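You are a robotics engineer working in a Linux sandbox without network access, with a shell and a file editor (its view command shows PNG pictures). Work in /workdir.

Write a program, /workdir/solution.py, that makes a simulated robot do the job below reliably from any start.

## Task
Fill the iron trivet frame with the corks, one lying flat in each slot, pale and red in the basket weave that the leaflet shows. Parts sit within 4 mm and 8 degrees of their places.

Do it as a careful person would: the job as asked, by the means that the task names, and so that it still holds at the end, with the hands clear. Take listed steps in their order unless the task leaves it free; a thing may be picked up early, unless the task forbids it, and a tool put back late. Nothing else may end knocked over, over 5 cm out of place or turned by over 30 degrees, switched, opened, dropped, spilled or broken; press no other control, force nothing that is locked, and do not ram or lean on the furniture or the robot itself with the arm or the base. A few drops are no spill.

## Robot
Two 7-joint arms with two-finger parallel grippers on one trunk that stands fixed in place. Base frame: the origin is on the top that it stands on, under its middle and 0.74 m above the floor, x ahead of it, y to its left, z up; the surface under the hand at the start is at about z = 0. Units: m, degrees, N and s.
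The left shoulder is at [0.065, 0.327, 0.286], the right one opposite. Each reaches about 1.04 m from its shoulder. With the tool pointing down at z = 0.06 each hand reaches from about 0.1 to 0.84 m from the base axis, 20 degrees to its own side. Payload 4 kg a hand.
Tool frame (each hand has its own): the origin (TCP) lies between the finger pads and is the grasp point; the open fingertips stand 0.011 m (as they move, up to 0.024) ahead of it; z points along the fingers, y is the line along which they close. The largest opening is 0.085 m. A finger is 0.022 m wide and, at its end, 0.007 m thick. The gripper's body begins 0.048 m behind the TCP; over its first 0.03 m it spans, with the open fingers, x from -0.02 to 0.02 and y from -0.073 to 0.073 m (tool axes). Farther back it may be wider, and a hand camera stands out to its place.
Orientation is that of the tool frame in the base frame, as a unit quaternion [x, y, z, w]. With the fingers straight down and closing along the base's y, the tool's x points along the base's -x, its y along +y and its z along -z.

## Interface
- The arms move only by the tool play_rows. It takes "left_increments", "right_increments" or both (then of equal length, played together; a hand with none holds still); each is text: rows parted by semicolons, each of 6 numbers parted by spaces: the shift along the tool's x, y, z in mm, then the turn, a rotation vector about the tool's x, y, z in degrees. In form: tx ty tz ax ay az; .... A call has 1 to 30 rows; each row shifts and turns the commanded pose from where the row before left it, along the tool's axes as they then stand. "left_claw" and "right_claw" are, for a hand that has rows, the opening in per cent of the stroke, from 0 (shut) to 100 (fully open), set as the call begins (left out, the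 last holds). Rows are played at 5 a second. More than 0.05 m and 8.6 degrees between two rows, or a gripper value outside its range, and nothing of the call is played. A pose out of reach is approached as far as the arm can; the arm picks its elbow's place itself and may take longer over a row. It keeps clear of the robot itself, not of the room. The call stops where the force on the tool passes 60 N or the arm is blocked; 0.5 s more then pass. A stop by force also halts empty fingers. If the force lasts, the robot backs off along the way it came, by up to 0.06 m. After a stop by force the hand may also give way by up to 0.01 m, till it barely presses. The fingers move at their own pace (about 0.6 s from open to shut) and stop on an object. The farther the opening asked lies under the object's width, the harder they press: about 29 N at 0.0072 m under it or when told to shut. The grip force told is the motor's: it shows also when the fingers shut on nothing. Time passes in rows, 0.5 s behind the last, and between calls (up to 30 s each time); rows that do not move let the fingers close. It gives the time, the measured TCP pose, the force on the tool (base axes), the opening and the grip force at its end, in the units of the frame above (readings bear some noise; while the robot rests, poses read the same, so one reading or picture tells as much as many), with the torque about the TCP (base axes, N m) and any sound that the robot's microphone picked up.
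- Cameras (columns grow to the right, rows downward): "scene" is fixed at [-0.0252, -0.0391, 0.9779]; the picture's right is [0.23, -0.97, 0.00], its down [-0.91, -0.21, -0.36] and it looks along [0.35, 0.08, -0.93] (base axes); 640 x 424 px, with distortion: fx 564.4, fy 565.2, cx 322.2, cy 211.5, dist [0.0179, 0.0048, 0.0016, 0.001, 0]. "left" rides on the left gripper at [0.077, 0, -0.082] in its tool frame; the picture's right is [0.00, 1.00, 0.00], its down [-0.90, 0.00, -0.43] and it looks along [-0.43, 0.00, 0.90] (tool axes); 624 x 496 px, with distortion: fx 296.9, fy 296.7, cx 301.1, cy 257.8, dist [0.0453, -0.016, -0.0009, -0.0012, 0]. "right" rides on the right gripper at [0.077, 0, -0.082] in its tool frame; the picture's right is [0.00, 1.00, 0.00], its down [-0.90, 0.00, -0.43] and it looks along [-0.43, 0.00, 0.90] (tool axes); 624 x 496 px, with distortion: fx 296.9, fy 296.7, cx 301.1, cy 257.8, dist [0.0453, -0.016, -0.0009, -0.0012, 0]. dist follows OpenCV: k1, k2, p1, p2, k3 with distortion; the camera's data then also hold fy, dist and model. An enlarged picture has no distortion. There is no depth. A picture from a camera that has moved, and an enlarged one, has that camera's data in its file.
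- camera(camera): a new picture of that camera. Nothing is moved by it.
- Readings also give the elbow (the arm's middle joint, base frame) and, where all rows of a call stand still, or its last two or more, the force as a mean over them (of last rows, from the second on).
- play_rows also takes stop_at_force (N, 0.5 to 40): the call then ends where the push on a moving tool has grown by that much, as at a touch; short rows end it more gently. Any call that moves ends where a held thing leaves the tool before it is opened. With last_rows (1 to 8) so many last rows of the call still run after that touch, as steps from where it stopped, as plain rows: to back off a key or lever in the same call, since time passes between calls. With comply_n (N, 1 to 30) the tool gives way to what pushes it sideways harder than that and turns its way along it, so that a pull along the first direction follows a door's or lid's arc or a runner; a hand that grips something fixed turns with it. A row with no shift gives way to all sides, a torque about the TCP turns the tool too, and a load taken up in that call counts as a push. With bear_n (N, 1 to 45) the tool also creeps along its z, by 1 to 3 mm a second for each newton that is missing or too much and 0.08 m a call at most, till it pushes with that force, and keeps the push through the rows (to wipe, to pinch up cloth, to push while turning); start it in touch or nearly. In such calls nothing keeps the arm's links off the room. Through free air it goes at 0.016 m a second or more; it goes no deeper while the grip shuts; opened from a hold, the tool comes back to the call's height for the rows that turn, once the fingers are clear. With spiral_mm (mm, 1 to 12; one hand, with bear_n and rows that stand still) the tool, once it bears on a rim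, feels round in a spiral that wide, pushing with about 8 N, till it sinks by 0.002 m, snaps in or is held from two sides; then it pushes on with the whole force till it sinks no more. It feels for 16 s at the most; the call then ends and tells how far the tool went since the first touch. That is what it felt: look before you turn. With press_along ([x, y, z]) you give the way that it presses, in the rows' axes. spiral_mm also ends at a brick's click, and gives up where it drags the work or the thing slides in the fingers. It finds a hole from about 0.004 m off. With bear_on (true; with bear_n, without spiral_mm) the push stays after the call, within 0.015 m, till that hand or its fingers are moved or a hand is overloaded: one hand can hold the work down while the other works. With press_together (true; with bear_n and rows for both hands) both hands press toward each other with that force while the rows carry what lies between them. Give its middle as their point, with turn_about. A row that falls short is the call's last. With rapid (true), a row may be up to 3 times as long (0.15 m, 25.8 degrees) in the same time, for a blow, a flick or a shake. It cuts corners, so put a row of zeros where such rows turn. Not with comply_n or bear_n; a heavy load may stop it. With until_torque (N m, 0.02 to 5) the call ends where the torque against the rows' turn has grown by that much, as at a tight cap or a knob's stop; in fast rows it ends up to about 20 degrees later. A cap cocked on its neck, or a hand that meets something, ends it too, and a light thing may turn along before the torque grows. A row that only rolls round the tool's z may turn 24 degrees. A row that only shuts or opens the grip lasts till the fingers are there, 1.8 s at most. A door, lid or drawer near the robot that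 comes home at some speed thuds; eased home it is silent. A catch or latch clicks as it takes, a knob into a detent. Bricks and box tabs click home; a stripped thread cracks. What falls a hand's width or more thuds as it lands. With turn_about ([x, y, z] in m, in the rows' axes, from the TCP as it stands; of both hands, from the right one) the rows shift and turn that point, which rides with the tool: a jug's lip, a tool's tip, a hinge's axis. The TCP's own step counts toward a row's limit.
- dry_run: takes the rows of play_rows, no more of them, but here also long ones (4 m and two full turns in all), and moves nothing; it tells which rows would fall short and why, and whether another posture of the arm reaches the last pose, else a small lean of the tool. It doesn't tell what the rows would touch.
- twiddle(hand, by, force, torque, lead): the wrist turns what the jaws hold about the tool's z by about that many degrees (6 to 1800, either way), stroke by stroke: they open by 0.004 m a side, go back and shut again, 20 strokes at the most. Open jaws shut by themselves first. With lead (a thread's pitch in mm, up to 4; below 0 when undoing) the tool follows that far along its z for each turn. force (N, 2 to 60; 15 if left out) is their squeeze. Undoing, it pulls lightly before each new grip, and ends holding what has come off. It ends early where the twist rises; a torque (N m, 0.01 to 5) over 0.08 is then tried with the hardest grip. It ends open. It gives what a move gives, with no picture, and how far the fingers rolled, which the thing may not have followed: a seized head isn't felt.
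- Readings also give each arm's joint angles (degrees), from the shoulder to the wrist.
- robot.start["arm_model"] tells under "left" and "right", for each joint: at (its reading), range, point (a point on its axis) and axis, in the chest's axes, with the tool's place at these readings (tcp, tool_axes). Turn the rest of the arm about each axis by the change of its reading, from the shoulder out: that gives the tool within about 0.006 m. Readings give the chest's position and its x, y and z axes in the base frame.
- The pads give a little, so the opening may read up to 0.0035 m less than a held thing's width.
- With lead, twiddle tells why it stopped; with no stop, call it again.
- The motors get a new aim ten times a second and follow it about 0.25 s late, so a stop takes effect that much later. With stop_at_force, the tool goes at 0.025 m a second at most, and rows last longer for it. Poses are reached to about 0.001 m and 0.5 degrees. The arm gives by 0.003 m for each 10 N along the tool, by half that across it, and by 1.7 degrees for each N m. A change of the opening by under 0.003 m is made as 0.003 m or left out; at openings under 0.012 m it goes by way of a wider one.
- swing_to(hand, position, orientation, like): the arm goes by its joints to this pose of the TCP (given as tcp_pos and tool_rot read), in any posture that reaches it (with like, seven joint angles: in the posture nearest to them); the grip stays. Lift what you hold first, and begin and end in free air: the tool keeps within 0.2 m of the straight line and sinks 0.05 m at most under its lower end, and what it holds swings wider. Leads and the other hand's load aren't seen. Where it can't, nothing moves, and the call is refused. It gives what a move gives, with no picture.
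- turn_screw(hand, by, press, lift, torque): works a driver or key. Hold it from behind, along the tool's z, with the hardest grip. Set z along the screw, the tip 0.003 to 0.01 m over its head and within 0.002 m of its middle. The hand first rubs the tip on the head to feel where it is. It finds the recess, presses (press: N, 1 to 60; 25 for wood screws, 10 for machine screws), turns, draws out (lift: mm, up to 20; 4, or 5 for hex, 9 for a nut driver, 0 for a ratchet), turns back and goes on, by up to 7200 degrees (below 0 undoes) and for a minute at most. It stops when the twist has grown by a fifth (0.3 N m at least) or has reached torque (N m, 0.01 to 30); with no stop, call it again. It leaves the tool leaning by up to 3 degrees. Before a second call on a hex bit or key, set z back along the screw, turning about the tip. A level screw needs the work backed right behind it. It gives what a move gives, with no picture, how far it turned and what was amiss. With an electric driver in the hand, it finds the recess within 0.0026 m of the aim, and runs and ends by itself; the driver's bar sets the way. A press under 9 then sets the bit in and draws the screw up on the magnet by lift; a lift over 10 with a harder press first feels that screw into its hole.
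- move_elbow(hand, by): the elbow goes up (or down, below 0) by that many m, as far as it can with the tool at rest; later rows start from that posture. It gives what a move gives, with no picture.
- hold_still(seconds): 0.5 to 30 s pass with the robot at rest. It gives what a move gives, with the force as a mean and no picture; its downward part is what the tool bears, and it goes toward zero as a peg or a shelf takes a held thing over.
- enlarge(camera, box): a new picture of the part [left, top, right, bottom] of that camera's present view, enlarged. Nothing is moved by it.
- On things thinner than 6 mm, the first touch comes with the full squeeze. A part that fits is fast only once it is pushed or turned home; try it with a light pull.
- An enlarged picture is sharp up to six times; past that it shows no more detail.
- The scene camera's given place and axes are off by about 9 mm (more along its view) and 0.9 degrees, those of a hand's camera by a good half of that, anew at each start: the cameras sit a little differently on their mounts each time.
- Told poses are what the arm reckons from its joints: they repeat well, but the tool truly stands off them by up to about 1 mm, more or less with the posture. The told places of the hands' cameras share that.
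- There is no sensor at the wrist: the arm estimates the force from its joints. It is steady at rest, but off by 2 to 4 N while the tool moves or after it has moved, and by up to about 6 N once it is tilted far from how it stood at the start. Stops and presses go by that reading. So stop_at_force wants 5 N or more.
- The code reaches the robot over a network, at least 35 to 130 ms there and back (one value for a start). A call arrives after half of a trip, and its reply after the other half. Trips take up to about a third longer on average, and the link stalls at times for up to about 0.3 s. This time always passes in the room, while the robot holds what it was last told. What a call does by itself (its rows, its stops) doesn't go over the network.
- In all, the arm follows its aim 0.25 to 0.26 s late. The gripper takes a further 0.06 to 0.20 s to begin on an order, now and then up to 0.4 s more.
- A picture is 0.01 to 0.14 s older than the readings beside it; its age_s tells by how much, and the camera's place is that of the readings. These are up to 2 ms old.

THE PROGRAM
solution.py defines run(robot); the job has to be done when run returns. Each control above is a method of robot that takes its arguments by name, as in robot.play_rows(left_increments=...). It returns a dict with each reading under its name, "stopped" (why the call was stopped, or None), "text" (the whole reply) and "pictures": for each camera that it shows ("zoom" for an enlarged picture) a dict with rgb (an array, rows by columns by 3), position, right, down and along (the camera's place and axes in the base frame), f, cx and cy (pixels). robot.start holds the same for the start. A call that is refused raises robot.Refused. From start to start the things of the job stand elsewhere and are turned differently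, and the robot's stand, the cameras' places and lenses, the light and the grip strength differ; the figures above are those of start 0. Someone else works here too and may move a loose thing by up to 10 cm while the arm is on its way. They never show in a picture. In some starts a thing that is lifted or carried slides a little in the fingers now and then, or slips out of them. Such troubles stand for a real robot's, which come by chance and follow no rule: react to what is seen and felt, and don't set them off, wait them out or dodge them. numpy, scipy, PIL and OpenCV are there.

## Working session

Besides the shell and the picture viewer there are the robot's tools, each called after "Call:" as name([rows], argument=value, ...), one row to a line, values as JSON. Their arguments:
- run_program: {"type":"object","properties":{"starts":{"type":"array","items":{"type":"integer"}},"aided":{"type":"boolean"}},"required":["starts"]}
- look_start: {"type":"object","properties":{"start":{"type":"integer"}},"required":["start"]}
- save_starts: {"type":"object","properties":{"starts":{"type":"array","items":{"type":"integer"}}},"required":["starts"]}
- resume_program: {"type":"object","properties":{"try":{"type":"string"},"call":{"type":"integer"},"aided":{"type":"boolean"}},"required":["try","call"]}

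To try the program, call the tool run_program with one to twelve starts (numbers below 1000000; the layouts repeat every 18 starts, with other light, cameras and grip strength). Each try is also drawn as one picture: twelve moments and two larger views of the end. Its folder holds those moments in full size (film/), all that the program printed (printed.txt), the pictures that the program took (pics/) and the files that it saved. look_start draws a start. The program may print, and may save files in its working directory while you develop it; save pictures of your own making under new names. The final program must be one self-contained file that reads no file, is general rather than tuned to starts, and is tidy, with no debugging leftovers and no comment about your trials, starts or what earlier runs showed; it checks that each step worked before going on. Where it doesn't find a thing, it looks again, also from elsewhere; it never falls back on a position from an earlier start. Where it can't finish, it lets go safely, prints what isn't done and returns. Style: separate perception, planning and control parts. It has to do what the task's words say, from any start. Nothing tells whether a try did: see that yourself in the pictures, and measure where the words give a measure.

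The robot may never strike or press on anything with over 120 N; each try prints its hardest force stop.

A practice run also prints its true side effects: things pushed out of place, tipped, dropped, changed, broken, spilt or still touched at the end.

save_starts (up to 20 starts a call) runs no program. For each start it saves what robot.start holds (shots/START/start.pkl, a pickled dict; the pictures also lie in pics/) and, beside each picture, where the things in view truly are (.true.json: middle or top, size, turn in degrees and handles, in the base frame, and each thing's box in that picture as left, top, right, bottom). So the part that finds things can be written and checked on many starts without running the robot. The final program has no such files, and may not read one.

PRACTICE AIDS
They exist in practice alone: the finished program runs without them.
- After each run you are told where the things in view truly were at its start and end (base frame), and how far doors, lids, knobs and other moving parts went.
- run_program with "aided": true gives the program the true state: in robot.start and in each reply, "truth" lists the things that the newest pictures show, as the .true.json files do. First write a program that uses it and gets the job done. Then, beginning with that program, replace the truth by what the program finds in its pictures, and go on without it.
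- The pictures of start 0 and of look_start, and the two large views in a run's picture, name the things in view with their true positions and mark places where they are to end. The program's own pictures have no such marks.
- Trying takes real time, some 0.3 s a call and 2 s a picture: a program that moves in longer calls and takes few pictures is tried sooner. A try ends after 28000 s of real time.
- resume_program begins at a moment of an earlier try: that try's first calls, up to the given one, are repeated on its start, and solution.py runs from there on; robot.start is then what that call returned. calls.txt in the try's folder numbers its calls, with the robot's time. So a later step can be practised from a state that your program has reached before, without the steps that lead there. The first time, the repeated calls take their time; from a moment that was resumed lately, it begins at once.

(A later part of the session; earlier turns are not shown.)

Call:
run_program(starts=[326,400,401,402,403,404,405,406,407])

```text
start 326: the program ran to its end; ended at 631 s after 401 calls; force stops 0; side effects: none; picture: runs/022_start326/film.png
truly, at the start (base frame, m): iron trivet frame middle [0.388, 0.005, 0.01], turned -10.0 degrees; pale cork middle [0.242, 0.304, 0.016], turned 70.0 degrees; pale cork middle [0.445, -0.287, 0.016], turned -2.0 degrees; wine-dyed cork middle [0.224, 0.23, 0.016], turned 77.0 degrees; wine-dyed cork middle [0.364, 0.197, 0.016], turned 91.0 degrees; pale cork middle [0.33, 0.361, 0.016], turned 85.0 degrees; pale cork middle [0.373, -0.21, 0.016], turned 104.0 degrees; wine-dyed cork middle [0.26, 0.378, 0.016], turned 68.0 degrees; wine-dyed cork middle [0.294, 0.213, 0.016], turned -10.0 degrees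; pale cork middle [0.312, 0.287, 0.016], turned -27.0 degrees; pale cork middle [0.372, -0.362, 0.016], turned 0.0 degrees; wine-dyed cork middle [0.3, -0.361, 0.016], turned 88.0 degrees; wine-dyed cork middle [0.444, -0.363, 0.016], turned 93.0 degrees; pale cork middle [0.373, -0.286, 0.016], turned 0.0 degrees; pale cork middle [0.4, 0.345, 0.016], turned -21.0 degrees; wine-dyed cork middle [0.301, -0.285, 0.016], turned -15.0 degrees
truly, at the end (base frame, m): iron trivet frame middle [0.388, 0.005, 0.01], turned -10.0 degrees; pale cork middle [0.348, 0.078, 0.02], turned 80.0 degrees; pale cork middle [0.432, -0.042, 0.02], turned 80.0 degrees; wine-dyed cork middle [0.452, -0.006, 0.02], turned -10.0 degrees; wine-dyed cork middle [0.366, -0.044, 0.02], turned -10.0 degrees; pale cork middle [0.385, -0.008, 0.02], turned 80.0 degrees; pale cork middle [0.33, -0.025, 0.02], turned 81.0 degrees; wine-dyed cork middle [0.41, 0.054, 0.02], turned -10.0 degrees; wine-dyed cork middle [0.349, 0.011, 0.02], turned -10.0 degrees; pale cork middle [0.325, -0.049, 0.02], turned -100.0 degrees; pale cork middle [0.445, 0.035, 0.02], turned 80.0 degrees; wine-dyed cork middle [0.384, 0.059, 0.02], turned 170.0 degrees; wine-dyed cork middle [0.324, 0.016, 0.02], turned 170.0 degrees; pale cork middle [0.389, 0.017, 0.02], turned 80.0 degrees; pale cork middle [0.451, 0.059, 0.02], turned -100.0 degrees; wine-dyed cork middle [0.426, -0.002, 0.02], turned -10.0 degrees
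Done: a cork lies flat in each slot.

start 400: the program ran to its end; ended at 589 s after 387 calls; force stops 0; side effects: none; picture: runs/022_start400/film.png
truly, at the start (base frame, m): iron trivet frame middle [0.225, 0.061, 0.01], turned 100.0 degrees; pale cork middle [0.185, 0.313, 0.016], turned 81.0 degrees; pale cork middle [0.363, -0.223, 0.016], turned -7.0 degrees; wine-dyed cork middle [0.182, 0.237, 0.016], turned 88.0 degrees; wine-dyed cork middle [0.326, 0.232, 0.016], turned 103.0 degrees; pale cork middle [0.26, 0.386, 0.016], turned 97.0 degrees; pale cork middle [0.298, -0.141, 0.016], turned 100.0 degrees; wine-dyed cork middle [0.188, 0.389, 0.016], turned 79.0 degrees; wine-dyed cork middle [0.254, 0.234, 0.016], turned 1.0 degrees; pale cork middle [0.257, 0.31, 0.016], turned -16.0 degrees; pale cork middle [0.284, -0.293, 0.016], turned -5.0 degrees; wine-dyed cork middle [0.213, -0.286, 0.016], turned 84.0 degrees; wine-dyed cork middle [0.356, -0.299, 0.016], turned 89.0 degrees; pale cork middle [0.291, -0.217, 0.016], turned -5.0 degrees; pale cork middle [0.332, 0.383, 0.016], turned -10.0 degrees; wine-dyed cork middle [0.219, -0.211, 0.016], turned -20.0 degrees
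truly, at the end (base frame, m): iron trivet frame middle [0.225, 0.061, 0.01], turned 100.0 degrees; pale cork middle [0.153, 0.101, 0.02], turned 10.0 degrees; pale cork middle [0.255, 0.118, 0.02], turned 10.0 degrees; wine-dyed cork middle [0.173, 0.065, 0.02], turned 100.0 degrees; wine-dyed cork middle [0.232, 0.023, 0.02], turned 100.0 degrees; pale cork middle [0.178, 0.105, 0.02], turned 10.0 degrees; pale cork middle [0.298, 0.02, 0.02], turned -170.0 degrees; wine-dyed cork middle [0.177, 0.04, 0.02], turned -80.0 degrees; wine-dyed cork middle [0.214, 0.125, 0.02], turned -82.0 degrees; pale cork middle [0.195, 0.004, 0.02], turned -171.0 degrees; pale cork middle [0.17, -0.001, 0.02], turned 10.0 degrees; wine-dyed cork middle [0.236, -0.002, 0.02], turned 100.0 degrees; wine-dyed cork middle [0.274, 0.083, 0.02], turned 100.0 degrees; pale cork middle [0.272, 0.016, 0.02], turned 10.0 degrees; pale cork middle [0.212, 0.059, 0.02], turned -171.0 degrees; wine-dyed cork middle [0.278, 0.056, 0.02], turned -80.0 degrees
Done: a cork lies flat in each slot.

start 401: the program ran to its end; ended at 571 s after 382 calls; force stops 0; side effects: none; picture: runs/022_start401/film.png
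truly, at the start (base frame, m): iron trivet frame middle [0.404, 0.001, 0.01], turned -91.0 degrees; pale cork middle [0.195, 0.248, 0.016], turned 85.0 degrees; pale cork middle [0.372, -0.265, 0.016], turned -1.0 degrees; wine-dyed cork middle [0.198, 0.172, 0.016], turned 92.0 degrees; wine-dyed cork middle [0.342, 0.177, 0.016], turned 107.0 degrees; pale cork middle [0.264, 0.327, 0.016], turned 101.0 degrees; pale cork middle [0.3, -0.189, 0.016], turned 105.0 degrees; wine-dyed cork middle [0.192, 0.324, 0.016], turned 84.0 degrees; wine-dyed cork middle [0.27, 0.175, 0.016], turned 5.0 degrees; pale cork middle [0.267, 0.251, 0.016], turned -12.0 degrees; pale cork middle [0.301, -0.341, 0.016], turned 1.0 degrees; wine-dyed cork middle [0.229, -0.342, 0.016], turned 89.0 degrees; wine-dyed cork middle [0.373, -0.341, 0.016], turned 94.0 degrees; pale cork middle [0.3, -0.265, 0.016], turned 1.0 degrees; pale cork middle [0.336, 0.329, 0.016], turned -5.0 degrees; wine-dyed cork middle [0.228, -0.266, 0.016], turned -14.0 degrees
truly, at the end (base frame, m): iron trivet frame middle [0.404, 0.001, 0.01], turned -91.0 degrees; pale cork middle [0.469, 0.052, 0.02], turned -1.0 degrees; pale cork middle [0.445, 0.052, 0.02], turned -1.0 degrees; wine-dyed cork middle [0.455, -0.013, 0.02], turned 89.0 degrees; wine-dyed cork middle [0.403, -0.038, 0.02], turned 90.0 degrees; pale cork middle [0.442, -0.052, 0.02], turned -1.0 degrees; pale cork middle [0.417, 0.001, 0.02], turned 178.0 degrees; wine-dyed cork middle [0.352, -0.011, 0.02], turned -91.0 degrees; wine-dyed cork middle [0.456, 0.013, 0.02], turned -91.0 degrees; pale cork middle [0.468, -0.053, 0.02], turned -1.0 degrees; pale cork middle [0.338, -0.05, 0.02], turned 0.0 degrees; wine-dyed cork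 middle [0.352, 0.016, 0.02], turned -91.0 degrees; wine-dyed cork middle [0.405, 0.04, 0.02], turned 89.0 degrees; pale cork middle [0.364, -0.05, 0.02], turned -3.0 degrees; pale cork middle [0.341, 0.054, 0.02], turned -1.0 degrees; wine-dyed cork middle [0.406, 0.065, 0.02], turned -91.0 degrees
Done: a cork lies flat in each slot.

start 402: the program ran to its end; ended at 628 s after 407 calls; force stops 0; side effects: none; picture: runs/022_start402/film.png
truly, at the start (base frame, m): iron trivet frame middle [0.324, 0.005, 0.01], turned 176.0 degrees; pale cork middle [0.18, 0.246, 0.016], turned 86.0 degrees; pale cork middle [0.35, -0.275, 0.016], turned -7.0 degrees; wine-dyed cork middle [0.184, 0.17, 0.016], turned 93.0 degrees; wine-dyed cork middle [0.328, 0.177, 0.016], turned 108.0 degrees; pale cork middle [0.248, 0.325, 0.016], turned 102.0 degrees; pale cork middle [0.285, -0.192, 0.016], turned 99.0 degrees; wine-dyed cork middle [0.176, 0.322, 0.016], turned 84.0 degrees; wine-dyed cork middle [0.256, 0.173, 0.016], turned 6.0 degrees; pale cork middle [0.252, 0.249, 0.016], turned -11.0 degrees; pale cork middle [0.27, -0.344, 0.016], turned -5.0 degrees; wine-dyed cork middle [0.199, -0.337, 0.016], turned 83.0 degrees; wine-dyed cork middle [0.342, -0.351, 0.016], turned 88.0 degrees; pale cork middle [0.278, -0.268, 0.016], turned -5.0 degrees; pale cork middle [0.32, 0.329, 0.016], turned -5.0 degrees; wine-dyed cork middle [0.206, -0.261, 0.016], turned -20.0 degrees
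truly, at the end (base frame, m): iron trivet frame middle [0.324, 0.005, 0.01], turned 176.0 degrees; pale cork middle [0.371, -0.064, 0.02], turned 86.0 degrees; pale cork middle [0.277, 0.073, 0.02], turned -94.0 degrees; wine-dyed cork middle [0.308, -0.046, 0.02], turned -4.0 degrees; wine-dyed cork middle [0.26, 0.01, 0.02], turned 176.0 degrees; pale cork middle [0.269, -0.029, 0.02], turned 86.0 degrees; pale cork middle [0.373, -0.038, 0.02], turned -94.0 degrees; wine-dyed cork middle [0.341, 0.056, 0.02], turned -4.0 degrees; wine-dyed cork middle [0.362, 0.003, 0.02], turned -4.0 degrees; pale cork middle [0.267, -0.056, 0.02], turned -95.0 degrees; pale cork middle [0.381, 0.065, 0.02], turned -94.0 degrees; wine-dyed cork middle [0.315, 0.058, 0.02], turned -4.0 degrees; wine-dyed cork middle [0.285, 0.008, 0.02], turned 176.0 degrees; pale cork middle [0.325, 0.018, 0.02], turned 86.0 degrees; pale cork middle [0.275, 0.047, 0.02], turned 86.0 degrees; wine-dyed cork middle [0.388, 0.0, 0.02], turned 176.0 degrees
Done: a cork lies flat in each slot.

start 403: the program ran to its end; ended at 566 s after 388 calls; force stops 0; side effects: none; picture: runs/022_start403/film.png
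truly, at the start (base frame, m): iron trivet frame middle [0.383, 0.119, 0.01], turned -93.0 degrees; pale cork middle [0.213, 0.387, 0.016], turned 78.0 degrees; pale cork middle [0.317, -0.171, 0.016], turned -5.0 degrees; wine-dyed cork middle [0.207, 0.311, 0.016], turned 85.0 degrees; wine-dyed cork middle [0.35, 0.299, 0.016], turned 100.0 degrees; pale cork middle [0.292, 0.456, 0.016], turned 94.0 degrees; pale cork middle [0.25, -0.091, 0.016], turned 101.0 degrees; wine-dyed cork middle [0.22, 0.463, 0.016], turned 76.0 degrees; wine-dyed cork middle [0.279, 0.305, 0.016], turned -2.0 degrees; pale cork middle [0.285, 0.381, 0.016], turned -19.0 degrees; pale cork middle [0.241, -0.243, 0.016], turned -3.0 degrees; wine-dyed cork middle [0.169, -0.239, 0.016], turned 86.0 degrees; wine-dyed cork middle [0.313, -0.247, 0.016], turned 91.0 degrees; pale cork middle [0.245, -0.167, 0.016], turned -3.0 degrees; pale cork middle [0.364, 0.45, 0.016], turned -13.0 degrees; wine-dyed cork middle [0.173, -0.163, 0.016], turned -18.0 degrees
truly, at the end (base frame, m): iron trivet frame middle [0.383, 0.119, 0.01], turned -93.0 degrees; pale cork middle [0.322, 0.174, 0.02], turned 177.0 degrees; pale cork middle [0.419, 0.065, 0.02], turned -3.0 degrees; wine-dyed cork middle [0.333, 0.134, 0.02], turned -93.0 degrees; wine-dyed cork middle [0.388, 0.183, 0.02], turned 87.0 degrees; pale cork middle [0.316, 0.07, 0.02], turned 177.0 degrees; pale cork middle [0.424, 0.168, 0.02], turned 177.0 degrees; wine-dyed cork middle [0.385, 0.157, 0.02], turned -93.0 degrees; wine-dyed cork middle [0.33, 0.108, 0.02], turned -93.0 degrees; pale cork middle [0.342, 0.069, 0.02], turned 177.0 degrees; pale cork middle [0.446, 0.064, 0.02], turned -3.0 degrees; wine-dyed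 cork middle [0.436, 0.128, 0.02], turned -93.0 degrees; wine-dyed cork middle [0.382, 0.079, 0.02], turned -93.0 degrees; pale cork middle [0.396, 0.118, 0.02], turned -3.0 degrees; pale cork middle [0.347, 0.172, 0.02], turned -3.0 degrees; wine-dyed cork middle [0.435, 0.103, 0.02], turned 87.0 degrees
Done: a cork lies flat in each slot.

start 404: the program ran to its end; ended at 566 s after 384 calls; force stops 0; side effects: none; picture: runs/022_start404/film.png
truly, at the start (base frame, m): iron trivet frame middle [0.3, 0.055, 0.01], turned -8.0 degrees; pale cork middle [0.218, 0.34, 0.016], turned 79.0 degrees; pale cork middle [0.333, -0.214, 0.016], turned -3.0 degrees; wine-dyed cork middle [0.212, 0.264, 0.016], turned 86.0 degrees; wine-dyed cork middle [0.356, 0.254, 0.016], turned 101.0 degrees; pale cork middle [0.295, 0.411, 0.016], turned 95.0 degrees; pale cork middle [0.263, -0.136, 0.016], turned 103.0 degrees; wine-dyed cork middle [0.223, 0.416, 0.016], turned 77.0 degrees; wine-dyed cork middle [0.284, 0.259, 0.016], turned -1.0 degrees; pale cork middle [0.29, 0.335, 0.016], turned -18.0 degrees; pale cork middle [0.259, -0.288, 0.016], turned -1.0 degrees; wine-dyed cork middle [0.187, -0.286, 0.016], turned 87.0 degrees; wine-dyed cork middle [0.331, -0.29, 0.016], turned 92.0 degrees; pale cork middle [0.261, -0.212, 0.016], turned -1.0 degrees; pale cork middle [0.367, 0.405, 0.016], turned -12.0 degrees; wine-dyed cork middle [0.189, -0.21, 0.016], turned -16.0 degrees
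truly, at the end (base frame, m): iron trivet frame middle [0.3, 0.055, 0.01], turned -8.0 degrees; pale cork middle [0.36, 0.112, 0.02], turned -98.0 degrees; pale cork middle [0.299, 0.043, 0.02], turned 82.0 degrees; wine-dyed cork middle [0.32, 0.105, 0.02], turned -9.0 degrees; wine-dyed cork middle [0.236, 0.063, 0.02], turned -7.0 degrees; pale cork middle [0.259, 0.126, 0.02], turned -97.0 degrees; pale cork middle [0.24, -0.002, 0.02], turned 83.0 degrees; wine-dyed cork middle [0.364, 0.047, 0.02], turned 172.0 degrees; wine-dyed cork middle [0.295, 0.108, 0.02], turned -8.0 degrees; pale cork middle [0.253, 0.1, 0.02], turned -98.0 degrees; pale cork middle [0.357, 0.086, 0.02], turned 82.0 degrees; wine-dyed cork middle [0.262, 0.061, 0.02], turned -7.0 degrees; wine-dyed cork middle [0.281, 0.005, 0.02], turned 172.0 degrees; pale cork middle [0.347, 0.009, 0.02], turned 82.0 degrees; pale cork middle [0.302, 0.068, 0.02], turned -98.0 degrees; wine-dyed cork middle [0.306, 0.002, 0.02], turned -7.0 degrees
Done: a cork lies flat in each slot.

start 405: the program ran to its end; ended at 612 s after 389 calls; force stops 0; side effects: none; picture: runs/022_start405/film.png
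truly, at the start (base frame, m): iron trivet frame middle [0.264, 0.047, 0.01], turned -6.0 degrees; pale cork middle [0.177, 0.318, 0.016], turned 81.0 degrees; pale cork middle [0.37, -0.223, 0.016], turned -6.0 degrees; wine-dyed cork middle [0.318, 0.237, 0.016], turned 103.0 degrees; pale cork middle [0.251, 0.392, 0.016], turned 97.0 degrees; pale cork middle [0.304, -0.142, 0.016], turned 101.0 degrees; wine-dyed cork middle [0.179, 0.394, 0.016], turned 79.0 degrees; wine-dyed cork middle [0.246, 0.24, 0.016], turned 1.0 degrees; pale cork middle [0.249, 0.316, 0.016], turned -16.0 degrees; pale cork middle [0.293, -0.293, 0.016], turned -4.0 degrees; wine-dyed cork middle [0.221, -0.288, 0.016], turned 85.0 degrees; wine-dyed cork middle [0.365, -0.298, 0.016], turned 90.0 degrees; pale cork middle [0.298, -0.218, 0.016], turned -4.0 degrees; pale cork middle [0.323, 0.389, 0.016], turned -10.0 degrees; wine-dyed cork middle [0.226, -0.213, 0.016], turned -19.0 degrees; wine-dyed cork middle [0.32, 0.313, 0.016], turned 4.0 degrees
truly, at the end (base frame, m): iron trivet frame middle [0.264, 0.047, 0.01], turned -6.0 degrees; pale cork middle [0.322, 0.106, 0.02], turned -96.0 degrees; pale cork middle [0.263, 0.035, 0.02], turned 84.0 degrees; wine-dyed cork middle [0.256, 0.1, 0.02], turned -7.0 degrees; wine-dyed cork middle [0.2, 0.054, 0.02], turned -7.0 degrees; pale cork middle [0.321, 0.08, 0.02], turned -96.0 degrees; pale cork middle [0.206, -0.012, 0.02], turned 84.0 degrees; wine-dyed cork middle [0.329, 0.04, 0.02], turned 174.0 degrees; wine-dyed cork middle [0.282, 0.097, 0.02], turned 174.0 degrees; pale cork middle [0.219, 0.117, 0.02], turned 83.0 degrees; pale cork middle [0.311, 0.004, 0.02], turned 84.0 degrees; wine-dyed cork middle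 [0.246, -0.004, 0.02], turned 174.0 degrees; wine-dyed cork middle [0.302, 0.042, 0.02], turned 174.0 degrees; pale cork middle [0.309, -0.022, 0.02], turned 84.0 degrees; pale cork middle [0.266, 0.06, 0.02], turned -97.0 degrees; wine-dyed cork middle [0.272, -0.006, 0.02], turned -6.0 degrees
Done: a cork lies flat in each slot.

start 406: the program ran to its end; ended at 572 s after 386 calls; force stops 0; side effects: none; picture: runs/022_start406/film.png
truly, at the start (base frame, m): iron trivet frame middle [0.33, 0.496, 0.01], turned -98.0 degrees; pale cork middle [0.169, 0.785, 0.016], turned 72.0 degrees; pale cork middle [0.355, 0.237, 0.016], turned -6.0 degrees; wine-dyed cork middle [0.155, 0.711, 0.016], turned 79.0 degrees; wine-dyed cork middle [0.296, 0.683, 0.016], turned 94.0 degrees; pale cork middle [0.255, 0.846, 0.016], turned 88.0 degrees; pale cork middle [0.288, 0.319, 0.016], turned 100.0 degrees; wine-dyed cork middle [0.184, 0.86, 0.016], turned 70.0 degrees; wine-dyed cork middle [0.225, 0.697, 0.016], turned -8.0 degrees; pale cork middle [0.24, 0.771, 0.016], turned -25.0 degrees; pale cork middle [0.277, 0.167, 0.016], turned -4.0 degrees; wine-dyed cork middle [0.205, 0.172, 0.016], turned 85.0 degrees; wine-dyed cork middle [0.349, 0.162, 0.016], turned 90.0 degrees; pale cork middle [0.283, 0.243, 0.016], turned -4.0 degrees; pale cork middle [0.325, 0.832, 0.016], turned -19.0 degrees; wine-dyed cork middle [0.211, 0.248, 0.016], turned -19.0 degrees
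truly, at the end (base frame, m): iron trivet frame middle [0.33, 0.496, 0.01], turned -98.0 degrees; pale cork middle [0.402, 0.539, 0.02], turned -8.0 degrees; pale cork middle [0.376, 0.542, 0.02], turned -8.0 degrees; wine-dyed cork middle [0.381, 0.477, 0.02], turned 83.0 degrees; wine-dyed cork middle [0.384, 0.502, 0.02], turned 82.0 degrees; pale cork middle [0.362, 0.44, 0.02], turned -9.0 degrees; pale cork middle [0.299, 0.554, 0.02], turned 172.0 degrees; wine-dyed cork middle [0.339, 0.561, 0.02], turned 82.0 degrees; wine-dyed cork middle [0.325, 0.458, 0.02], turned -97.0 degrees; pale cork middle [0.388, 0.437, 0.02], turned -8.0 degrees; pale cork middle [0.344, 0.495, 0.02], turned -8.0 degrees; wine-dyed cork middle [0.281, 0.516, 0.02], turned -98.0 degrees; wine-dyed cork middle [0.336, 0.534, 0.02], turned 82.0 degrees; pale cork middle [0.286, 0.451, 0.02], turned -8.0 degrees; pale cork middle [0.26, 0.453, 0.02], turned -8.0 degrees; wine-dyed cork middle [0.278, 0.49, 0.02], turned -98.0 degrees
Done: a cork lies flat in each slot.

start 407: the program ran to its end; ended at 568 s after 383 calls; force stops 0; side effects: none; picture: runs/022_start407/film.png
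truly, at the start (base frame, m): iron trivet frame middle [0.356, 0.04, 0.01], turned -86.0 degrees; pale cork middle [0.22, 0.349, 0.016], turned 71.0 degrees; pale cork middle [0.36, -0.207, 0.016], turned 1.0 degrees; wine-dyed cork middle [0.203, 0.275, 0.016], turned 78.0 degrees; wine-dyed cork middle [0.344, 0.244, 0.016], turned 92.0 degrees; pale cork middle [0.306, 0.408, 0.016], turned 86.0 degrees; pale cork middle [0.284, -0.135, 0.016], turned 108.0 degrees; wine-dyed cork middle [0.236, 0.423, 0.016], turned 69.0 degrees; wine-dyed cork middle [0.274, 0.259, 0.016], turned -9.0 degrees; pale cork middle [0.29, 0.333, 0.016], turned -26.0 degrees; pale cork middle [0.293, -0.287, 0.016], turned 4.0 degrees; wine-dyed cork middle [0.221, -0.291, 0.016], turned 92.0 degrees; wine-dyed cork middle [0.365, -0.283, 0.016], turned 97.0 degrees; pale cork middle [0.289, -0.211, 0.016], turned 4.0 degrees; pale cork middle [0.377, 0.392, 0.016], turned -20.0 degrees; wine-dyed cork middle [0.217, -0.215, 0.016], turned -12.0 degrees
truly, at the end (base frame, m): iron trivet frame middle [0.356, 0.04, 0.01], turned -86.0 degrees; pale cork middle [0.288, 0.086, 0.02], turned -174.0 degrees; pale cork middle [0.399, -0.009, 0.02], turned 5.0 degrees; wine-dyed cork middle [0.304, 0.048, 0.02], turned 94.0 degrees; wine-dyed cork middle [0.407, 0.057, 0.02], turned 94.0 degrees; pale cork middle [0.322, -0.015, 0.02], turned 5.0 degrees; pale cork middle [0.425, -0.006, 0.02], turned -176.0 degrees; wine-dyed cork middle [0.306, 0.023, 0.02], turned 94.0 degrees; wine-dyed cork middle [0.353, 0.078, 0.02], turned -85.0 degrees; pale cork middle [0.369, 0.041, 0.02], turned 4.0 degrees; pale cork middle [0.417, 0.097, 0.02], turned 4.0 degrees; wine-dyed cork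 middle [0.352, 0.104, 0.02], turned 94.0 degrees; wine-dyed cork middle [0.361, -0.025, 0.02], turned 94.0 degrees; pale cork middle [0.391, 0.095, 0.02], turned 4.0 degrees; pale cork middle [0.314, 0.088, 0.02], turned -176.0 degrees; wine-dyed cork middle [0.409, 0.03, 0.02], turned 95.0 degrees
Done: a cork lies flat in each slot.
```

Call:
run_program(starts=[408,409,410,411,412,413,414,415,416,417])

```text
start 408: the program ran to its end; ended at 596 s after 395 calls; force stops 0; side effects: none; picture: runs/023_start408/film.png
truly, at the start (base frame, m): iron trivet frame middle [0.232, 0.002, 0.01], turned 89.0 degrees; pale cork middle [0.268, 0.265, 0.016], turned 97.0 degrees; pale cork middle [0.381, -0.256, 0.016], turned -11.0 degrees; wine-dyed cork middle [0.286, 0.191, 0.016], turned 104.0 degrees; wine-dyed cork middle [0.426, 0.225, 0.016], turned 118.0 degrees; pale cork middle [0.32, 0.356, 0.016], turned 112.0 degrees; pale cork middle [0.323, -0.169, 0.016], turned 95.0 degrees; wine-dyed cork middle [0.25, 0.339, 0.016], turned 95.0 degrees; wine-dyed cork middle [0.356, 0.208, 0.016], turned 17.0 degrees; pale cork middle [0.338, 0.282, 0.016], turned 0.0 degrees; pale cork middle [0.298, -0.319, 0.016], turned -9.0 degrees; wine-dyed cork middle [0.227, -0.308, 0.016], turned 80.0 degrees; wine-dyed cork middle [0.369, -0.331, 0.016], turned 84.0 degrees; pale cork middle [0.31, -0.244, 0.016], turned -9.0 degrees; pale cork middle [0.39, 0.373, 0.016], turned 6.0 degrees; wine-dyed cork middle [0.239, -0.233, 0.016], turned -24.0 degrees
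truly, at the end (base frame, m): iron trivet frame middle [0.232, 0.002, 0.01], turned 89.0 degrees; pale cork middle [0.27, -0.051, 0.02], turned -1.0 degrees; pale cork middle [0.299, 0.052, 0.02], turned -1.0 degrees; wine-dyed cork middle [0.285, 0.014, 0.02], turned 89.0 degrees; wine-dyed cork middle [0.23, -0.063, 0.02], turned 87.0 degrees; pale cork middle [0.219, 0.002, 0.02], turned 178.0 degrees; pale cork middle [0.273, 0.053, 0.02], turned 179.0 degrees; wine-dyed cork middle [0.233, 0.04, 0.02], turned 87.0 degrees; wine-dyed cork middle [0.284, -0.012, 0.02], turned 89.0 degrees; pale cork middle [0.295, -0.052, 0.02], turned 178.0 degrees; pale cork middle [0.166, -0.049, 0.02], turned 179.0 degrees; wine-dyed cork middle [0.181, 0.016, 0.02], turned -92.0 degrees; wine-dyed cork middle [0.231, -0.037, 0.02], turned 88.0 degrees; pale cork middle [0.193, -0.049, 0.02], turned 179.0 degrees; pale cork middle [0.169, 0.055, 0.02], turned -2.0 degrees; wine-dyed cork middle [0.18, -0.01, 0.02], turned -92.0 degrees
Done: a cork lies flat in each slot.

start 409: the program ran to its end; ended at 609 s after 398 calls; force stops 0; side effects: none; picture: runs/023_start409/film.png
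truly, at the start (base frame, m): iron trivet frame middle [0.431, 0.016, 0.01], turned -102.0 degrees; pale cork middle [0.283, 0.27, 0.016], turned 78.0 degrees; pale cork middle [0.374, -0.232, 0.016], turned 7.0 degrees; wine-dyed cork middle [0.276, 0.194, 0.016], turned 85.0 degrees; wine-dyed cork middle [0.419, 0.182, 0.016], turned 100.0 degrees; pale cork middle [0.361, 0.34, 0.016], turned 94.0 degrees; pale cork middle [0.291, -0.168, 0.016], turned 114.0 degrees; wine-dyed cork middle [0.289, 0.346, 0.016], turned 76.0 degrees; wine-dyed cork middle [0.348, 0.188, 0.016], turned -2.0 degrees; pale cork middle [0.354, 0.264, 0.016], turned -19.0 degrees; pale cork middle [0.315, -0.318, 0.016], turned 10.0 degrees; wine-dyed cork middle [0.244, -0.33, 0.016], turned 98.0 degrees; wine-dyed cork middle [0.386, -0.307, 0.016], turned 103.0 degrees; pale cork middle [0.303, -0.243, 0.016], turned 9.0 degrees; pale cork middle [0.433, 0.333, 0.016], turned -13.0 degrees; wine-dyed cork middle [0.232, -0.255, 0.016], turned -6.0 degrees
truly, at the end (base frame, m): iron trivet frame middle [0.431, 0.016, 0.01], turned -102.0 degrees; pale cork middle [0.459, -0.043, 0.02], turned -12.0 degrees; pale cork middle [0.505, 0.053, 0.02], turned 168.0 degrees; wine-dyed cork middle [0.479, -0.007, 0.02], turned 78.0 degrees; wine-dyed cork middle [0.485, 0.018, 0.02], turned 78.0 degrees; pale cork middle [0.479, 0.059, 0.02], turned -12.0 degrees; pale cork middle [0.357, -0.022, 0.02], turned 169.0 degrees; wine-dyed cork middle [0.444, 0.079, 0.02], turned 77.0 degrees; wine-dyed cork middle [0.417, -0.047, 0.02], turned -102.0 degrees; pale cork middle [0.484, -0.048, 0.02], turned -11.0 degrees; pale cork middle [0.383, -0.027, 0.02], turned -13.0 degrees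; wine-dyed cork middle [0.384, 0.039, 0.02], turned 78.0 degrees; wine-dyed cork middle [0.439, 0.054, 0.02], turned 78.0 degrees; pale cork middle [0.444, 0.014, 0.02], turned -11.0 degrees; pale cork middle [0.378, 0.08, 0.02], turned -12.0 degrees; wine-dyed cork middle [0.377, 0.013, 0.02], turned -101.0 degrees
Done: a cork lies flat in each slot.

start 410: the program ran to its end; ended at 638 s after 391 calls; force stops 0; side effects: none; picture: runs/023_start410/film.png
truly, at the start (base frame, m): iron trivet frame middle [0.218, 0.053, 0.01], turned 161.0 degrees; pale cork middle [0.187, 0.312, 0.016], turned 88.0 degrees; pale cork middle [0.351, -0.205, 0.016], turned 6.0 degrees; wine-dyed cork middle [0.336, 0.247, 0.016], turned 109.0 degrees; pale cork middle [0.253, 0.393, 0.016], turned 103.0 degrees; pale cork middle [0.27, -0.139, 0.016], turned 112.0 degrees; wine-dyed cork middle [0.181, 0.387, 0.016], turned 86.0 degrees; wine-dyed cork middle [0.265, 0.241, 0.016], turned 8.0 degrees; pale cork middle [0.259, 0.317, 0.016], turned -9.0 degrees; pale cork middle [0.29, -0.29, 0.016], turned 8.0 degrees; wine-dyed cork middle [0.218, -0.299, 0.016], turned 96.0 degrees; wine-dyed cork middle [0.361, -0.281, 0.016], turned 101.0 degrees; pale cork middle [0.28, -0.214, 0.016], turned 8.0 degrees; pale cork middle [0.325, 0.398, 0.016], turned -3.0 degrees; wine-dyed cork middle [0.209, -0.224, 0.016], turned -7.0 degrees; wine-dyed cork middle [0.331, 0.323, 0.016], turned 10.0 degrees
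truly, at the end (base frame, m): iron trivet frame middle [0.218, 0.053, 0.01], turned 161.0 degrees; pale cork middle [0.288, 0.097, 0.02], turned -109.0 degrees; pale cork middle [0.214, 0.041, 0.02], turned 71.0 degrees; wine-dyed cork middle [0.246, 0.098, 0.02], turned -19.0 degrees; wine-dyed cork middle [0.181, 0.066, 0.02], turned 161.0 degrees; pale cork middle [0.279, 0.072, 0.02], turned -109.0 degrees; pale cork middle [0.148, 0.009, 0.02], turned 71.0 degrees; wine-dyed cork middle [0.223, 0.106, 0.02], turned 161.0 degrees; wine-dyed cork middle [0.279, 0.031, 0.02], turned -19.0 degrees; pale cork middle [0.182, 0.107, 0.02], turned 71.0 degrees; pale cork middle [0.19, 0.131, 0.02], turned 71.0 degrees; wine-dyed cork middle [0.189, 0.008, 0.02], turned 161.0 degrees; wine-dyed cork middle [0.156, 0.074, 0.02], turned -19.0 degrees; pale cork middle [0.254, 0.0, 0.02], turned 71.0 degrees; pale cork middle [0.222, 0.065, 0.02], turned -110.0 degrees; wine-dyed cork middle [0.213, -0.001, 0.02], turned -19.0 degrees
Done: a cork lies flat in each slot.

start 411: the program ran to its end; ended at 601 s after 384 calls; force stops 0; side effects: none; picture: runs/023_start411/film.png
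truly, at the start (base frame, m): iron trivet frame middle [0.261, 0.107, 0.01], turned -83.0 degrees; pale cork middle [0.215, 0.351, 0.016], turned 105.0 degrees; pale cork middle [0.329, -0.188, 0.016], turned -9.0 degrees; wine-dyed cork middle [0.243, 0.28, 0.016], turned 111.0 degrees; wine-dyed cork middle [0.377, 0.332, 0.016], turned 126.0 degrees; pale cork middle [0.255, 0.448, 0.016], turned 120.0 degrees; pale cork middle [0.267, -0.103, 0.016], turned 98.0 degrees; wine-dyed cork middle [0.188, 0.422, 0.016], turned 103.0 degrees; wine-dyed cork middle [0.31, 0.306, 0.016], turned 25.0 degrees; pale cork middle [0.283, 0.377, 0.016], turned 8.0 degrees; pale cork middle [0.248, -0.254, 0.016], turned -7.0 degrees; wine-dyed cork middle [0.177, -0.245, 0.016], turned 82.0 degrees; wine-dyed cork middle [0.32, -0.263, 0.016], turned 87.0 degrees; pale cork middle [0.258, -0.179, 0.016], turned -7.0 degrees; pale cork middle [0.322, 0.474, 0.016], turned 14.0 degrees; wine-dyed cork middle [0.186, -0.17, 0.016], turned -22.0 degrees
truly, at the end (base frame, m): iron trivet frame middle [0.261, 0.107, 0.01], turned -83.0 degrees; pale cork middle [0.191, 0.151, 0.02], turned -174.0 degrees; pale cork middle [0.294, 0.163, 0.02], turned 7.0 degrees; wine-dyed cork middle [0.211, 0.088, 0.02], turned 97.0 degrees; wine-dyed cork middle [0.312, 0.126, 0.02], turned 97.0 degrees; pale cork middle [0.217, 0.155, 0.02], turned 6.0 degrees; pale cork middle [0.332, 0.063, 0.02], turned -173.0 degrees; wine-dyed cork middle [0.208, 0.114, 0.02], turned -83.0 degrees; wine-dyed cork middle [0.254, 0.171, 0.02], turned -83.0 degrees; pale cork middle [0.249, 0.105, 0.02], turned 7.0 degrees; pale cork middle [0.202, 0.048, 0.02], turned 7.0 degrees; wine-dyed cork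 middle [0.266, 0.069, 0.02], turned 96.0 degrees; wine-dyed cork middle [0.268, 0.042, 0.02], turned 97.0 degrees; pale cork middle [0.32, 0.167, 0.02], turned 7.0 degrees; pale cork middle [0.229, 0.051, 0.02], turned -174.0 degrees; wine-dyed cork middle [0.314, 0.1, 0.02], turned 96.0 degrees
Done: a cork lies flat in each slot.

start 412: the program ran to its end; ended at 594 s after 397 calls; force stops 0; side effects: none; picture: runs/023_start412/film.png
truly, at the start (base frame, m): iron trivet frame middle [0.374, 0.003, 0.01], turned -100.0 degrees; pale cork middle [0.264, 0.297, 0.016], turned 83.0 degrees; pale cork middle [0.352, -0.243, 0.016], turned 2.0 degrees; wine-dyed cork middle [0.263, 0.221, 0.016], turned 90.0 degrees; wine-dyed cork middle [0.407, 0.22, 0.016], turned 104.0 degrees; pale cork middle [0.337, 0.373, 0.016], turned 98.0 degrees; pale cork middle [0.276, -0.172, 0.016], turned 108.0 degrees; wine-dyed cork middle [0.265, 0.373, 0.016], turned 81.0 degrees; wine-dyed cork middle [0.335, 0.221, 0.016], turned 3.0 degrees; pale cork middle [0.336, 0.297, 0.016], turned -14.0 degrees; pale cork middle [0.285, -0.323, 0.016], turned 4.0 degrees; wine-dyed cork middle [0.213, -0.328, 0.016], turned 93.0 degrees; wine-dyed cork middle [0.357, -0.319, 0.016], turned 98.0 degrees; pale cork middle [0.28, -0.248, 0.016], turned 4.0 degrees; pale cork middle [0.409, 0.372, 0.016], turned -8.0 degrees; wine-dyed cork middle [0.209, -0.252, 0.016], turned -11.0 degrees
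truly, at the end (base frame, m): iron trivet frame middle [0.374, 0.003, 0.01], turned -100.0 degrees; pale cork middle [0.403, -0.056, 0.02], turned -10.0 degrees; pale cork middle [0.421, 0.047, 0.02], turned -10.0 degrees; wine-dyed cork middle [0.422, -0.019, 0.02], turned 80.0 degrees; wine-dyed cork middle [0.427, 0.006, 0.02], turned 80.0 degrees; pale cork middle [0.447, 0.043, 0.02], turned 170.0 degrees; pale cork middle [0.326, -0.042, 0.02], turned -9.0 degrees; wine-dyed cork middle [0.362, -0.061, 0.02], turned 80.0 degrees; wine-dyed cork middle [0.381, 0.04, 0.02], turned 80.0 degrees; pale cork middle [0.428, -0.059, 0.02], turned -10.0 degrees; pale cork middle [0.361, 0.005, 0.02], turned -10.0 degrees; wine-dyed cork middle [0.325, 0.024, 0.02], turned 80.0 degrees; wine-dyed cork middle [0.321, -0.001, 0.02], turned 80.0 degrees; pale cork middle [0.386, 0.0, 0.02], turned 170.0 degrees; pale cork middle [0.319, 0.065, 0.02], turned -10.0 degrees; wine-dyed cork middle [0.385, 0.065, 0.02], turned -100.0 degrees
Done: a cork lies flat in each slot.

start 413: the program ran to its end; ended at 600 s after 383 calls; force stops 0; side effects: none; picture: runs/023_start413/film.png
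truly, at the start (base frame, m): iron trivet frame middle [0.284, 0.107, 0.01], turned 76.0 degrees; pale cork middle [0.252, 0.389, 0.016], turned 78.0 degrees; pale cork middle [0.341, -0.184, 0.016], turned -19.0 degrees; wine-dyed cork middle [0.245, 0.314, 0.016], turned 85.0 degrees; wine-dyed cork middle [0.389, 0.301, 0.016], turned 100.0 degrees; pale cork middle [0.33, 0.459, 0.016], turned 94.0 degrees; pale cork middle [0.295, -0.091, 0.016], turned 88.0 degrees; wine-dyed cork middle [0.259, 0.465, 0.016], turned 76.0 degrees; wine-dyed cork middle [0.317, 0.307, 0.016], turned -2.0 degrees; pale cork middle [0.324, 0.383, 0.016], turned -19.0 degrees; pale cork middle [0.25, -0.236, 0.016], turned -17.0 degrees; wine-dyed cork middle [0.181, -0.215, 0.016], turned 72.0 degrees; wine-dyed cork middle [0.319, -0.257, 0.016], turned 77.0 degrees; pale cork middle [0.272, -0.163, 0.016], turned -17.0 degrees; pale cork middle [0.402, 0.453, 0.016], turned -13.0 degrees; wine-dyed cork middle [0.204, -0.142, 0.016], turned -32.0 degrees
truly, at the end (base frame, m): iron trivet frame middle [0.284, 0.107, 0.01], turned 76.0 degrees; pale cork middle [0.233, 0.173, 0.02], turned 167.0 degrees; pale cork middle [0.309, 0.048, 0.02], turned -14.0 degrees; wine-dyed cork middle [0.236, 0.132, 0.02], turned -104.0 degrees; wine-dyed cork middle [0.293, 0.144, 0.02], turned 76.0 degrees; pale cork middle [0.234, 0.066, 0.02], turned -14.0 degrees; pale cork middle [0.358, 0.142, 0.02], turned 166.0 degrees; wine-dyed cork middle [0.298, 0.169, 0.02], turned -104.0 degrees; wine-dyed cork middle [0.231, 0.107, 0.02], turned -104.0 degrees; pale cork middle [0.209, 0.072, 0.02], turned -13.0 degrees; pale cork middle [0.333, 0.149, 0.02], turned 166.0 degrees;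 wine-dyed cork middle [0.336, 0.108, 0.02], turned 76.0 degrees; wine-dyed cork middle [0.275, 0.069, 0.02], turned 77.0 degrees; pale cork middle [0.334, 0.042, 0.02], turned -14.0 degrees; pale cork middle [0.271, 0.11, 0.02], turned -14.0 degrees; wine-dyed cork middle [0.331, 0.083, 0.02], turned 76.0 degrees
Done: a cork lies flat in each slot.

start 414: the program ran to its end; ended at 621 s after 389 calls; force stops 0; side effects: none; picture: runs/023_start414/film.png
truly, at the start (base frame, m): iron trivet frame middle [0.283, 0.046, 0.01], turned 90.0 degrees; pale cork middle [0.189, 0.289, 0.016], turned 87.0 degrees; pale cork middle [0.338, -0.221, 0.016], turned 5.0 degrees; wine-dyed cork middle [0.193, 0.213, 0.016], turned 93.0 degrees; wine-dyed cork middle [0.337, 0.221, 0.016], turned 108.0 degrees; pale cork middle [0.256, 0.369, 0.016], turned 102.0 degrees; pale cork middle [0.258, -0.153, 0.016], turned 111.0 degrees; wine-dyed cork middle [0.184, 0.365, 0.016], turned 85.0 degrees; wine-dyed cork middle [0.265, 0.217, 0.016], turned 7.0 degrees; pale cork middle [0.261, 0.293, 0.016], turned -10.0 degrees; pale cork middle [0.275, -0.304, 0.016], turned 7.0 degrees; wine-dyed cork middle [0.203, -0.312, 0.016], turned 95.0 degrees; wine-dyed cork middle [0.346, -0.296, 0.016], turned 100.0 degrees; pale cork middle [0.266, -0.229, 0.016], turned 7.0 degrees; pale cork middle [0.328, 0.373, 0.016], turned -4.0 degrees; wine-dyed cork middle [0.195, -0.236, 0.016], turned -8.0 degrees
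truly, at the end (base frame, m): iron trivet frame middle [0.283, 0.046, 0.01], turned 90.0 degrees; pale cork middle [0.218, 0.097, 0.02], turned 0.0 degrees; pale cork middle [0.323, -0.005, 0.02], turned 0.0 degrees; wine-dyed cork middle [0.283, 0.111, 0.02], turned 90.0 degrees; wine-dyed cork middle [0.284, 0.008, 0.02], turned 90.0 degrees; pale cork middle [0.243, 0.097, 0.02], turned -180.0 degrees; pale cork middle [0.348, -0.006, 0.02], turned -180.0 degrees; wine-dyed cork middle [0.231, 0.058, 0.02], turned -90.0 degrees; wine-dyed cork middle [0.231, 0.032, 0.02], turned -90.0 degrees; pale cork middle [0.219, -0.007, 0.02], turned -180.0 degrees; pale cork middle [0.296, 0.046, 0.02], turned 0.0 degrees; wine-dyed cork middle [0.282, 0.085, 0.02], turned -90.0 degrees; wine-dyed cork middle [0.335, 0.059, 0.02], turned 90.0 degrees; pale cork middle [0.321, 0.098, 0.02], turned 0.0 degrees; pale cork middle [0.245, -0.006, 0.02], turned 0.0 degrees; wine-dyed cork middle [0.333, 0.033, 0.02], turned 91.0 degrees
Done: a cork lies flat in each slot.

start 415: the program ran to its end; ended at 582 s after 396 calls; force stops 0; side effects: none; picture: runs/023_start415/film.png
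truly, at the start (base frame, m): iron trivet frame middle [0.409, 0.01, 0.01], turned 171.0 degrees; pale cork middle [0.198, 0.277, 0.016], turned 87.0 degrees; pale cork middle [0.423, -0.306, 0.016], turned -21.0 degrees; wine-dyed cork middle [0.204, 0.201, 0.016], turned 94.0 degrees; wine-dyed cork middle [0.347, 0.211, 0.016], turned 109.0 degrees; pale cork middle [0.265, 0.357, 0.016], turned 103.0 degrees; pale cork middle [0.38, -0.211, 0.016], turned 86.0 degrees; wine-dyed cork middle [0.193, 0.352, 0.016], turned 85.0 degrees; wine-dyed cork middle [0.276, 0.206, 0.016], turned 7.0 degrees; pale cork middle [0.27, 0.282, 0.016], turned -10.0 degrees; pale cork middle [0.33, -0.354, 0.016], turned -19.0 degrees; wine-dyed cork middle [0.262, -0.331, 0.016], turned 70.0 degrees; wine-dyed cork middle [0.398, -0.378, 0.016], turned 75.0 degrees; pale cork middle [0.355, -0.283, 0.016], turned -19.0 degrees; pale cork middle [0.337, 0.362, 0.016], turned -4.0 degrees; wine-dyed cork middle [0.287, -0.259, 0.016], turned -34.0 degrees
truly, at the end (base frame, m): iron trivet frame middle [0.409, 0.01, 0.01], turned 171.0 degrees; pale cork middle [0.407, -0.003, 0.02], turned 81.0 degrees; pale cork middle [0.451, -0.062, 0.02], turned 81.0 degrees; wine-dyed cork middle [0.389, -0.039, 0.02], turned -9.0 degrees; wine-dyed cork middle [0.345, 0.02, 0.02], turned 171.0 degrees; pale cork middle [0.455, -0.035, 0.02], turned 81.0 degrees; pale cork middle [0.352, -0.02, 0.02], turned 81.0 degrees; wine-dyed cork middle [0.431, 0.06, 0.02], turned 171.0 degrees; wine-dyed cork middle [0.474, 0.001, 0.02], turned -9.0 degrees; pale cork middle [0.348, -0.046, 0.02], turned -99.0 degrees; pale cork middle [0.47, 0.066, 0.02], turned 81.0 degrees; wine-dyed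 cork middle [0.405, 0.063, 0.02], turned 171.0 degrees; wine-dyed cork middle [0.371, 0.015, 0.02], turned 171.0 degrees; pale cork middle [0.368, 0.081, 0.02], turned -99.0 degrees; pale cork middle [0.466, 0.04, 0.02], turned -99.0 degrees; wine-dyed cork middle [0.447, 0.005, 0.02], turned 171.0 degrees
Done: a cork lies flat in each slot.

start 416: the program ran to its end; ended at 607 s after 394 calls; force stops 0; side effects: none; picture: runs/023_start416/film.png
truly, at the start (base frame, m): iron trivet frame middle [0.388, 0.005, 0.01], turned -10.0 degrees; pale cork middle [0.242, 0.304, 0.016], turned 70.0 degrees; pale cork middle [0.445, -0.287, 0.016], turned -2.0 degrees; wine-dyed cork middle [0.224, 0.23, 0.016], turned 77.0 degrees; wine-dyed cork middle [0.364, 0.197, 0.016], turned 91.0 degrees; pale cork middle [0.33, 0.361, 0.016], turned 85.0 degrees; pale cork middle [0.373, -0.21, 0.016], turned 104.0 degrees; wine-dyed cork middle [0.26, 0.378, 0.016], turned 68.0 degrees; wine-dyed cork middle [0.294, 0.214, 0.016], turned -10.0 degrees; pale cork middle [0.312, 0.288, 0.016], turned -27.0 degrees; pale cork middle [0.372, -0.362, 0.016], turned 0.0 degrees; wine-dyed cork middle [0.3, -0.361, 0.016], turned 88.0 degrees; wine-dyed cork middle [0.444, -0.363, 0.016], turned 93.0 degrees; pale cork middle [0.373, -0.286, 0.016], turned 0.0 degrees; pale cork middle [0.4, 0.345, 0.016], turned -21.0 degrees; wine-dyed cork middle [0.301, -0.285, 0.016], turned -15.0 degrees
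truly, at the end (base frame, m): iron trivet frame middle [0.388, 0.005, 0.01], turned -10.0 degrees; pale cork middle [0.432, -0.042, 0.02], turned 80.0 degrees; pale cork middle [0.329, -0.024, 0.02], turned 81.0 degrees; wine-dyed cork middle [0.391, -0.048, 0.02], turned -10.0 degrees; wine-dyed cork middle [0.366, -0.043, 0.02], turned -11.0 degrees; pale cork middle [0.391, 0.017, 0.02], turned 80.0 degrees; pale cork middle [0.386, -0.008, 0.02], turned 79.0 degrees; wine-dyed cork middle [0.426, -0.001, 0.02], turned -11.0 degrees; wine-dyed cork middle [0.384, 0.058, 0.02], turned -9.0 degrees; pale cork middle [0.325, -0.05, 0.02], turned -99.0 degrees; pale cork middle [0.445, 0.034, 0.02], turned 80.0 degrees; wine-dyed cork middle [0.409, 0.054, 0.02], turned 169.0 degrees; wine-dyed cork middle [0.324, 0.016, 0.02], turned 170.0 degrees; pale cork middle [0.343, 0.051, 0.02], turned 80.0 degrees; pale cork middle [0.45, 0.06, 0.02], turned -100.0 degrees; wine-dyed cork middle [0.451, -0.006, 0.02], turned 170.0 degrees
Done: a cork lies flat in each slot.

start 417: the program ran to its end; ended at 602 s after 387 calls; force stops 0; side effects: none; picture: runs/023_start417/film.png
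truly, at the start (base frame, m): iron trivet frame middle [0.325, 0.501, 0.01], turned -90.0 degrees; pale cork middle [0.191, 0.807, 0.016], turned 64.0 degrees; pale cork middle [0.334, 0.266, 0.016], turned 4.0 degrees; wine-dyed cork middle [0.166, 0.735, 0.016], turned 71.0 degrees; wine-dyed cork middle [0.303, 0.688, 0.016], turned 86.0 degrees; pale cork middle [0.284, 0.856, 0.016], turned 80.0 degrees; pale cork middle [0.254, 0.335, 0.016], turned 111.0 degrees; wine-dyed cork middle [0.216, 0.879, 0.016], turned 62.0 degrees; wine-dyed cork middle [0.234, 0.712, 0.016], turned -16.0 degrees; pale cork middle [0.259, 0.784, 0.016], turned -33.0 degrees; pale cork middle [0.27, 0.183, 0.016], turned 6.0 degrees; wine-dyed cork middle [0.198, 0.176, 0.016], turned 95.0 degrees; wine-dyed cork middle [0.342, 0.191, 0.016], turned 100.0 degrees; pale cork middle [0.262, 0.259, 0.016], turned 6.0 degrees; pale cork middle [0.352, 0.832, 0.016], turned -27.0 degrees; wine-dyed cork middle [0.191, 0.251, 0.016], turned -9.0 degrees
truly, at the end (base frame, m): iron trivet frame middle [0.325, 0.501, 0.01], turned -90.0 degrees; pale cork middle [0.363, 0.553, 0.02], turned 0.0 degrees; pale cork middle [0.337, 0.501, 0.02], turned -180.0 degrees; wine-dyed cork middle [0.377, 0.488, 0.02], turned 90.0 degrees; wine-dyed cork middle [0.376, 0.513, 0.02], turned 90.0 degrees; pale cork middle [0.364, 0.45, 0.02], turned 0.0 degrees; pale cork middle [0.287, 0.554, 0.02], turned 180.0 degrees; wine-dyed cork middle [0.324, 0.437, 0.02], turned -90.0 degrees; wine-dyed cork middle [0.325, 0.539, 0.02], turned -89.0 degrees; pale cork middle [0.39, 0.552, 0.02], turned 180.0 degrees; pale cork middle [0.285, 0.449, 0.02], turned 180.0 degrees; wine-dyed cork middle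 [0.274, 0.488, 0.02], turned -90.0 degrees; wine-dyed cork middle [0.324, 0.565, 0.02], turned 89.0 degrees; pale cork middle [0.312, 0.501, 0.02], turned 178.0 degrees; pale cork middle [0.389, 0.449, 0.02], turned 0.0 degrees; wine-dyed cork middle [0.273, 0.514, 0.02], turned 90.0 degrees
Done: a cork lies flat in each slot.
```

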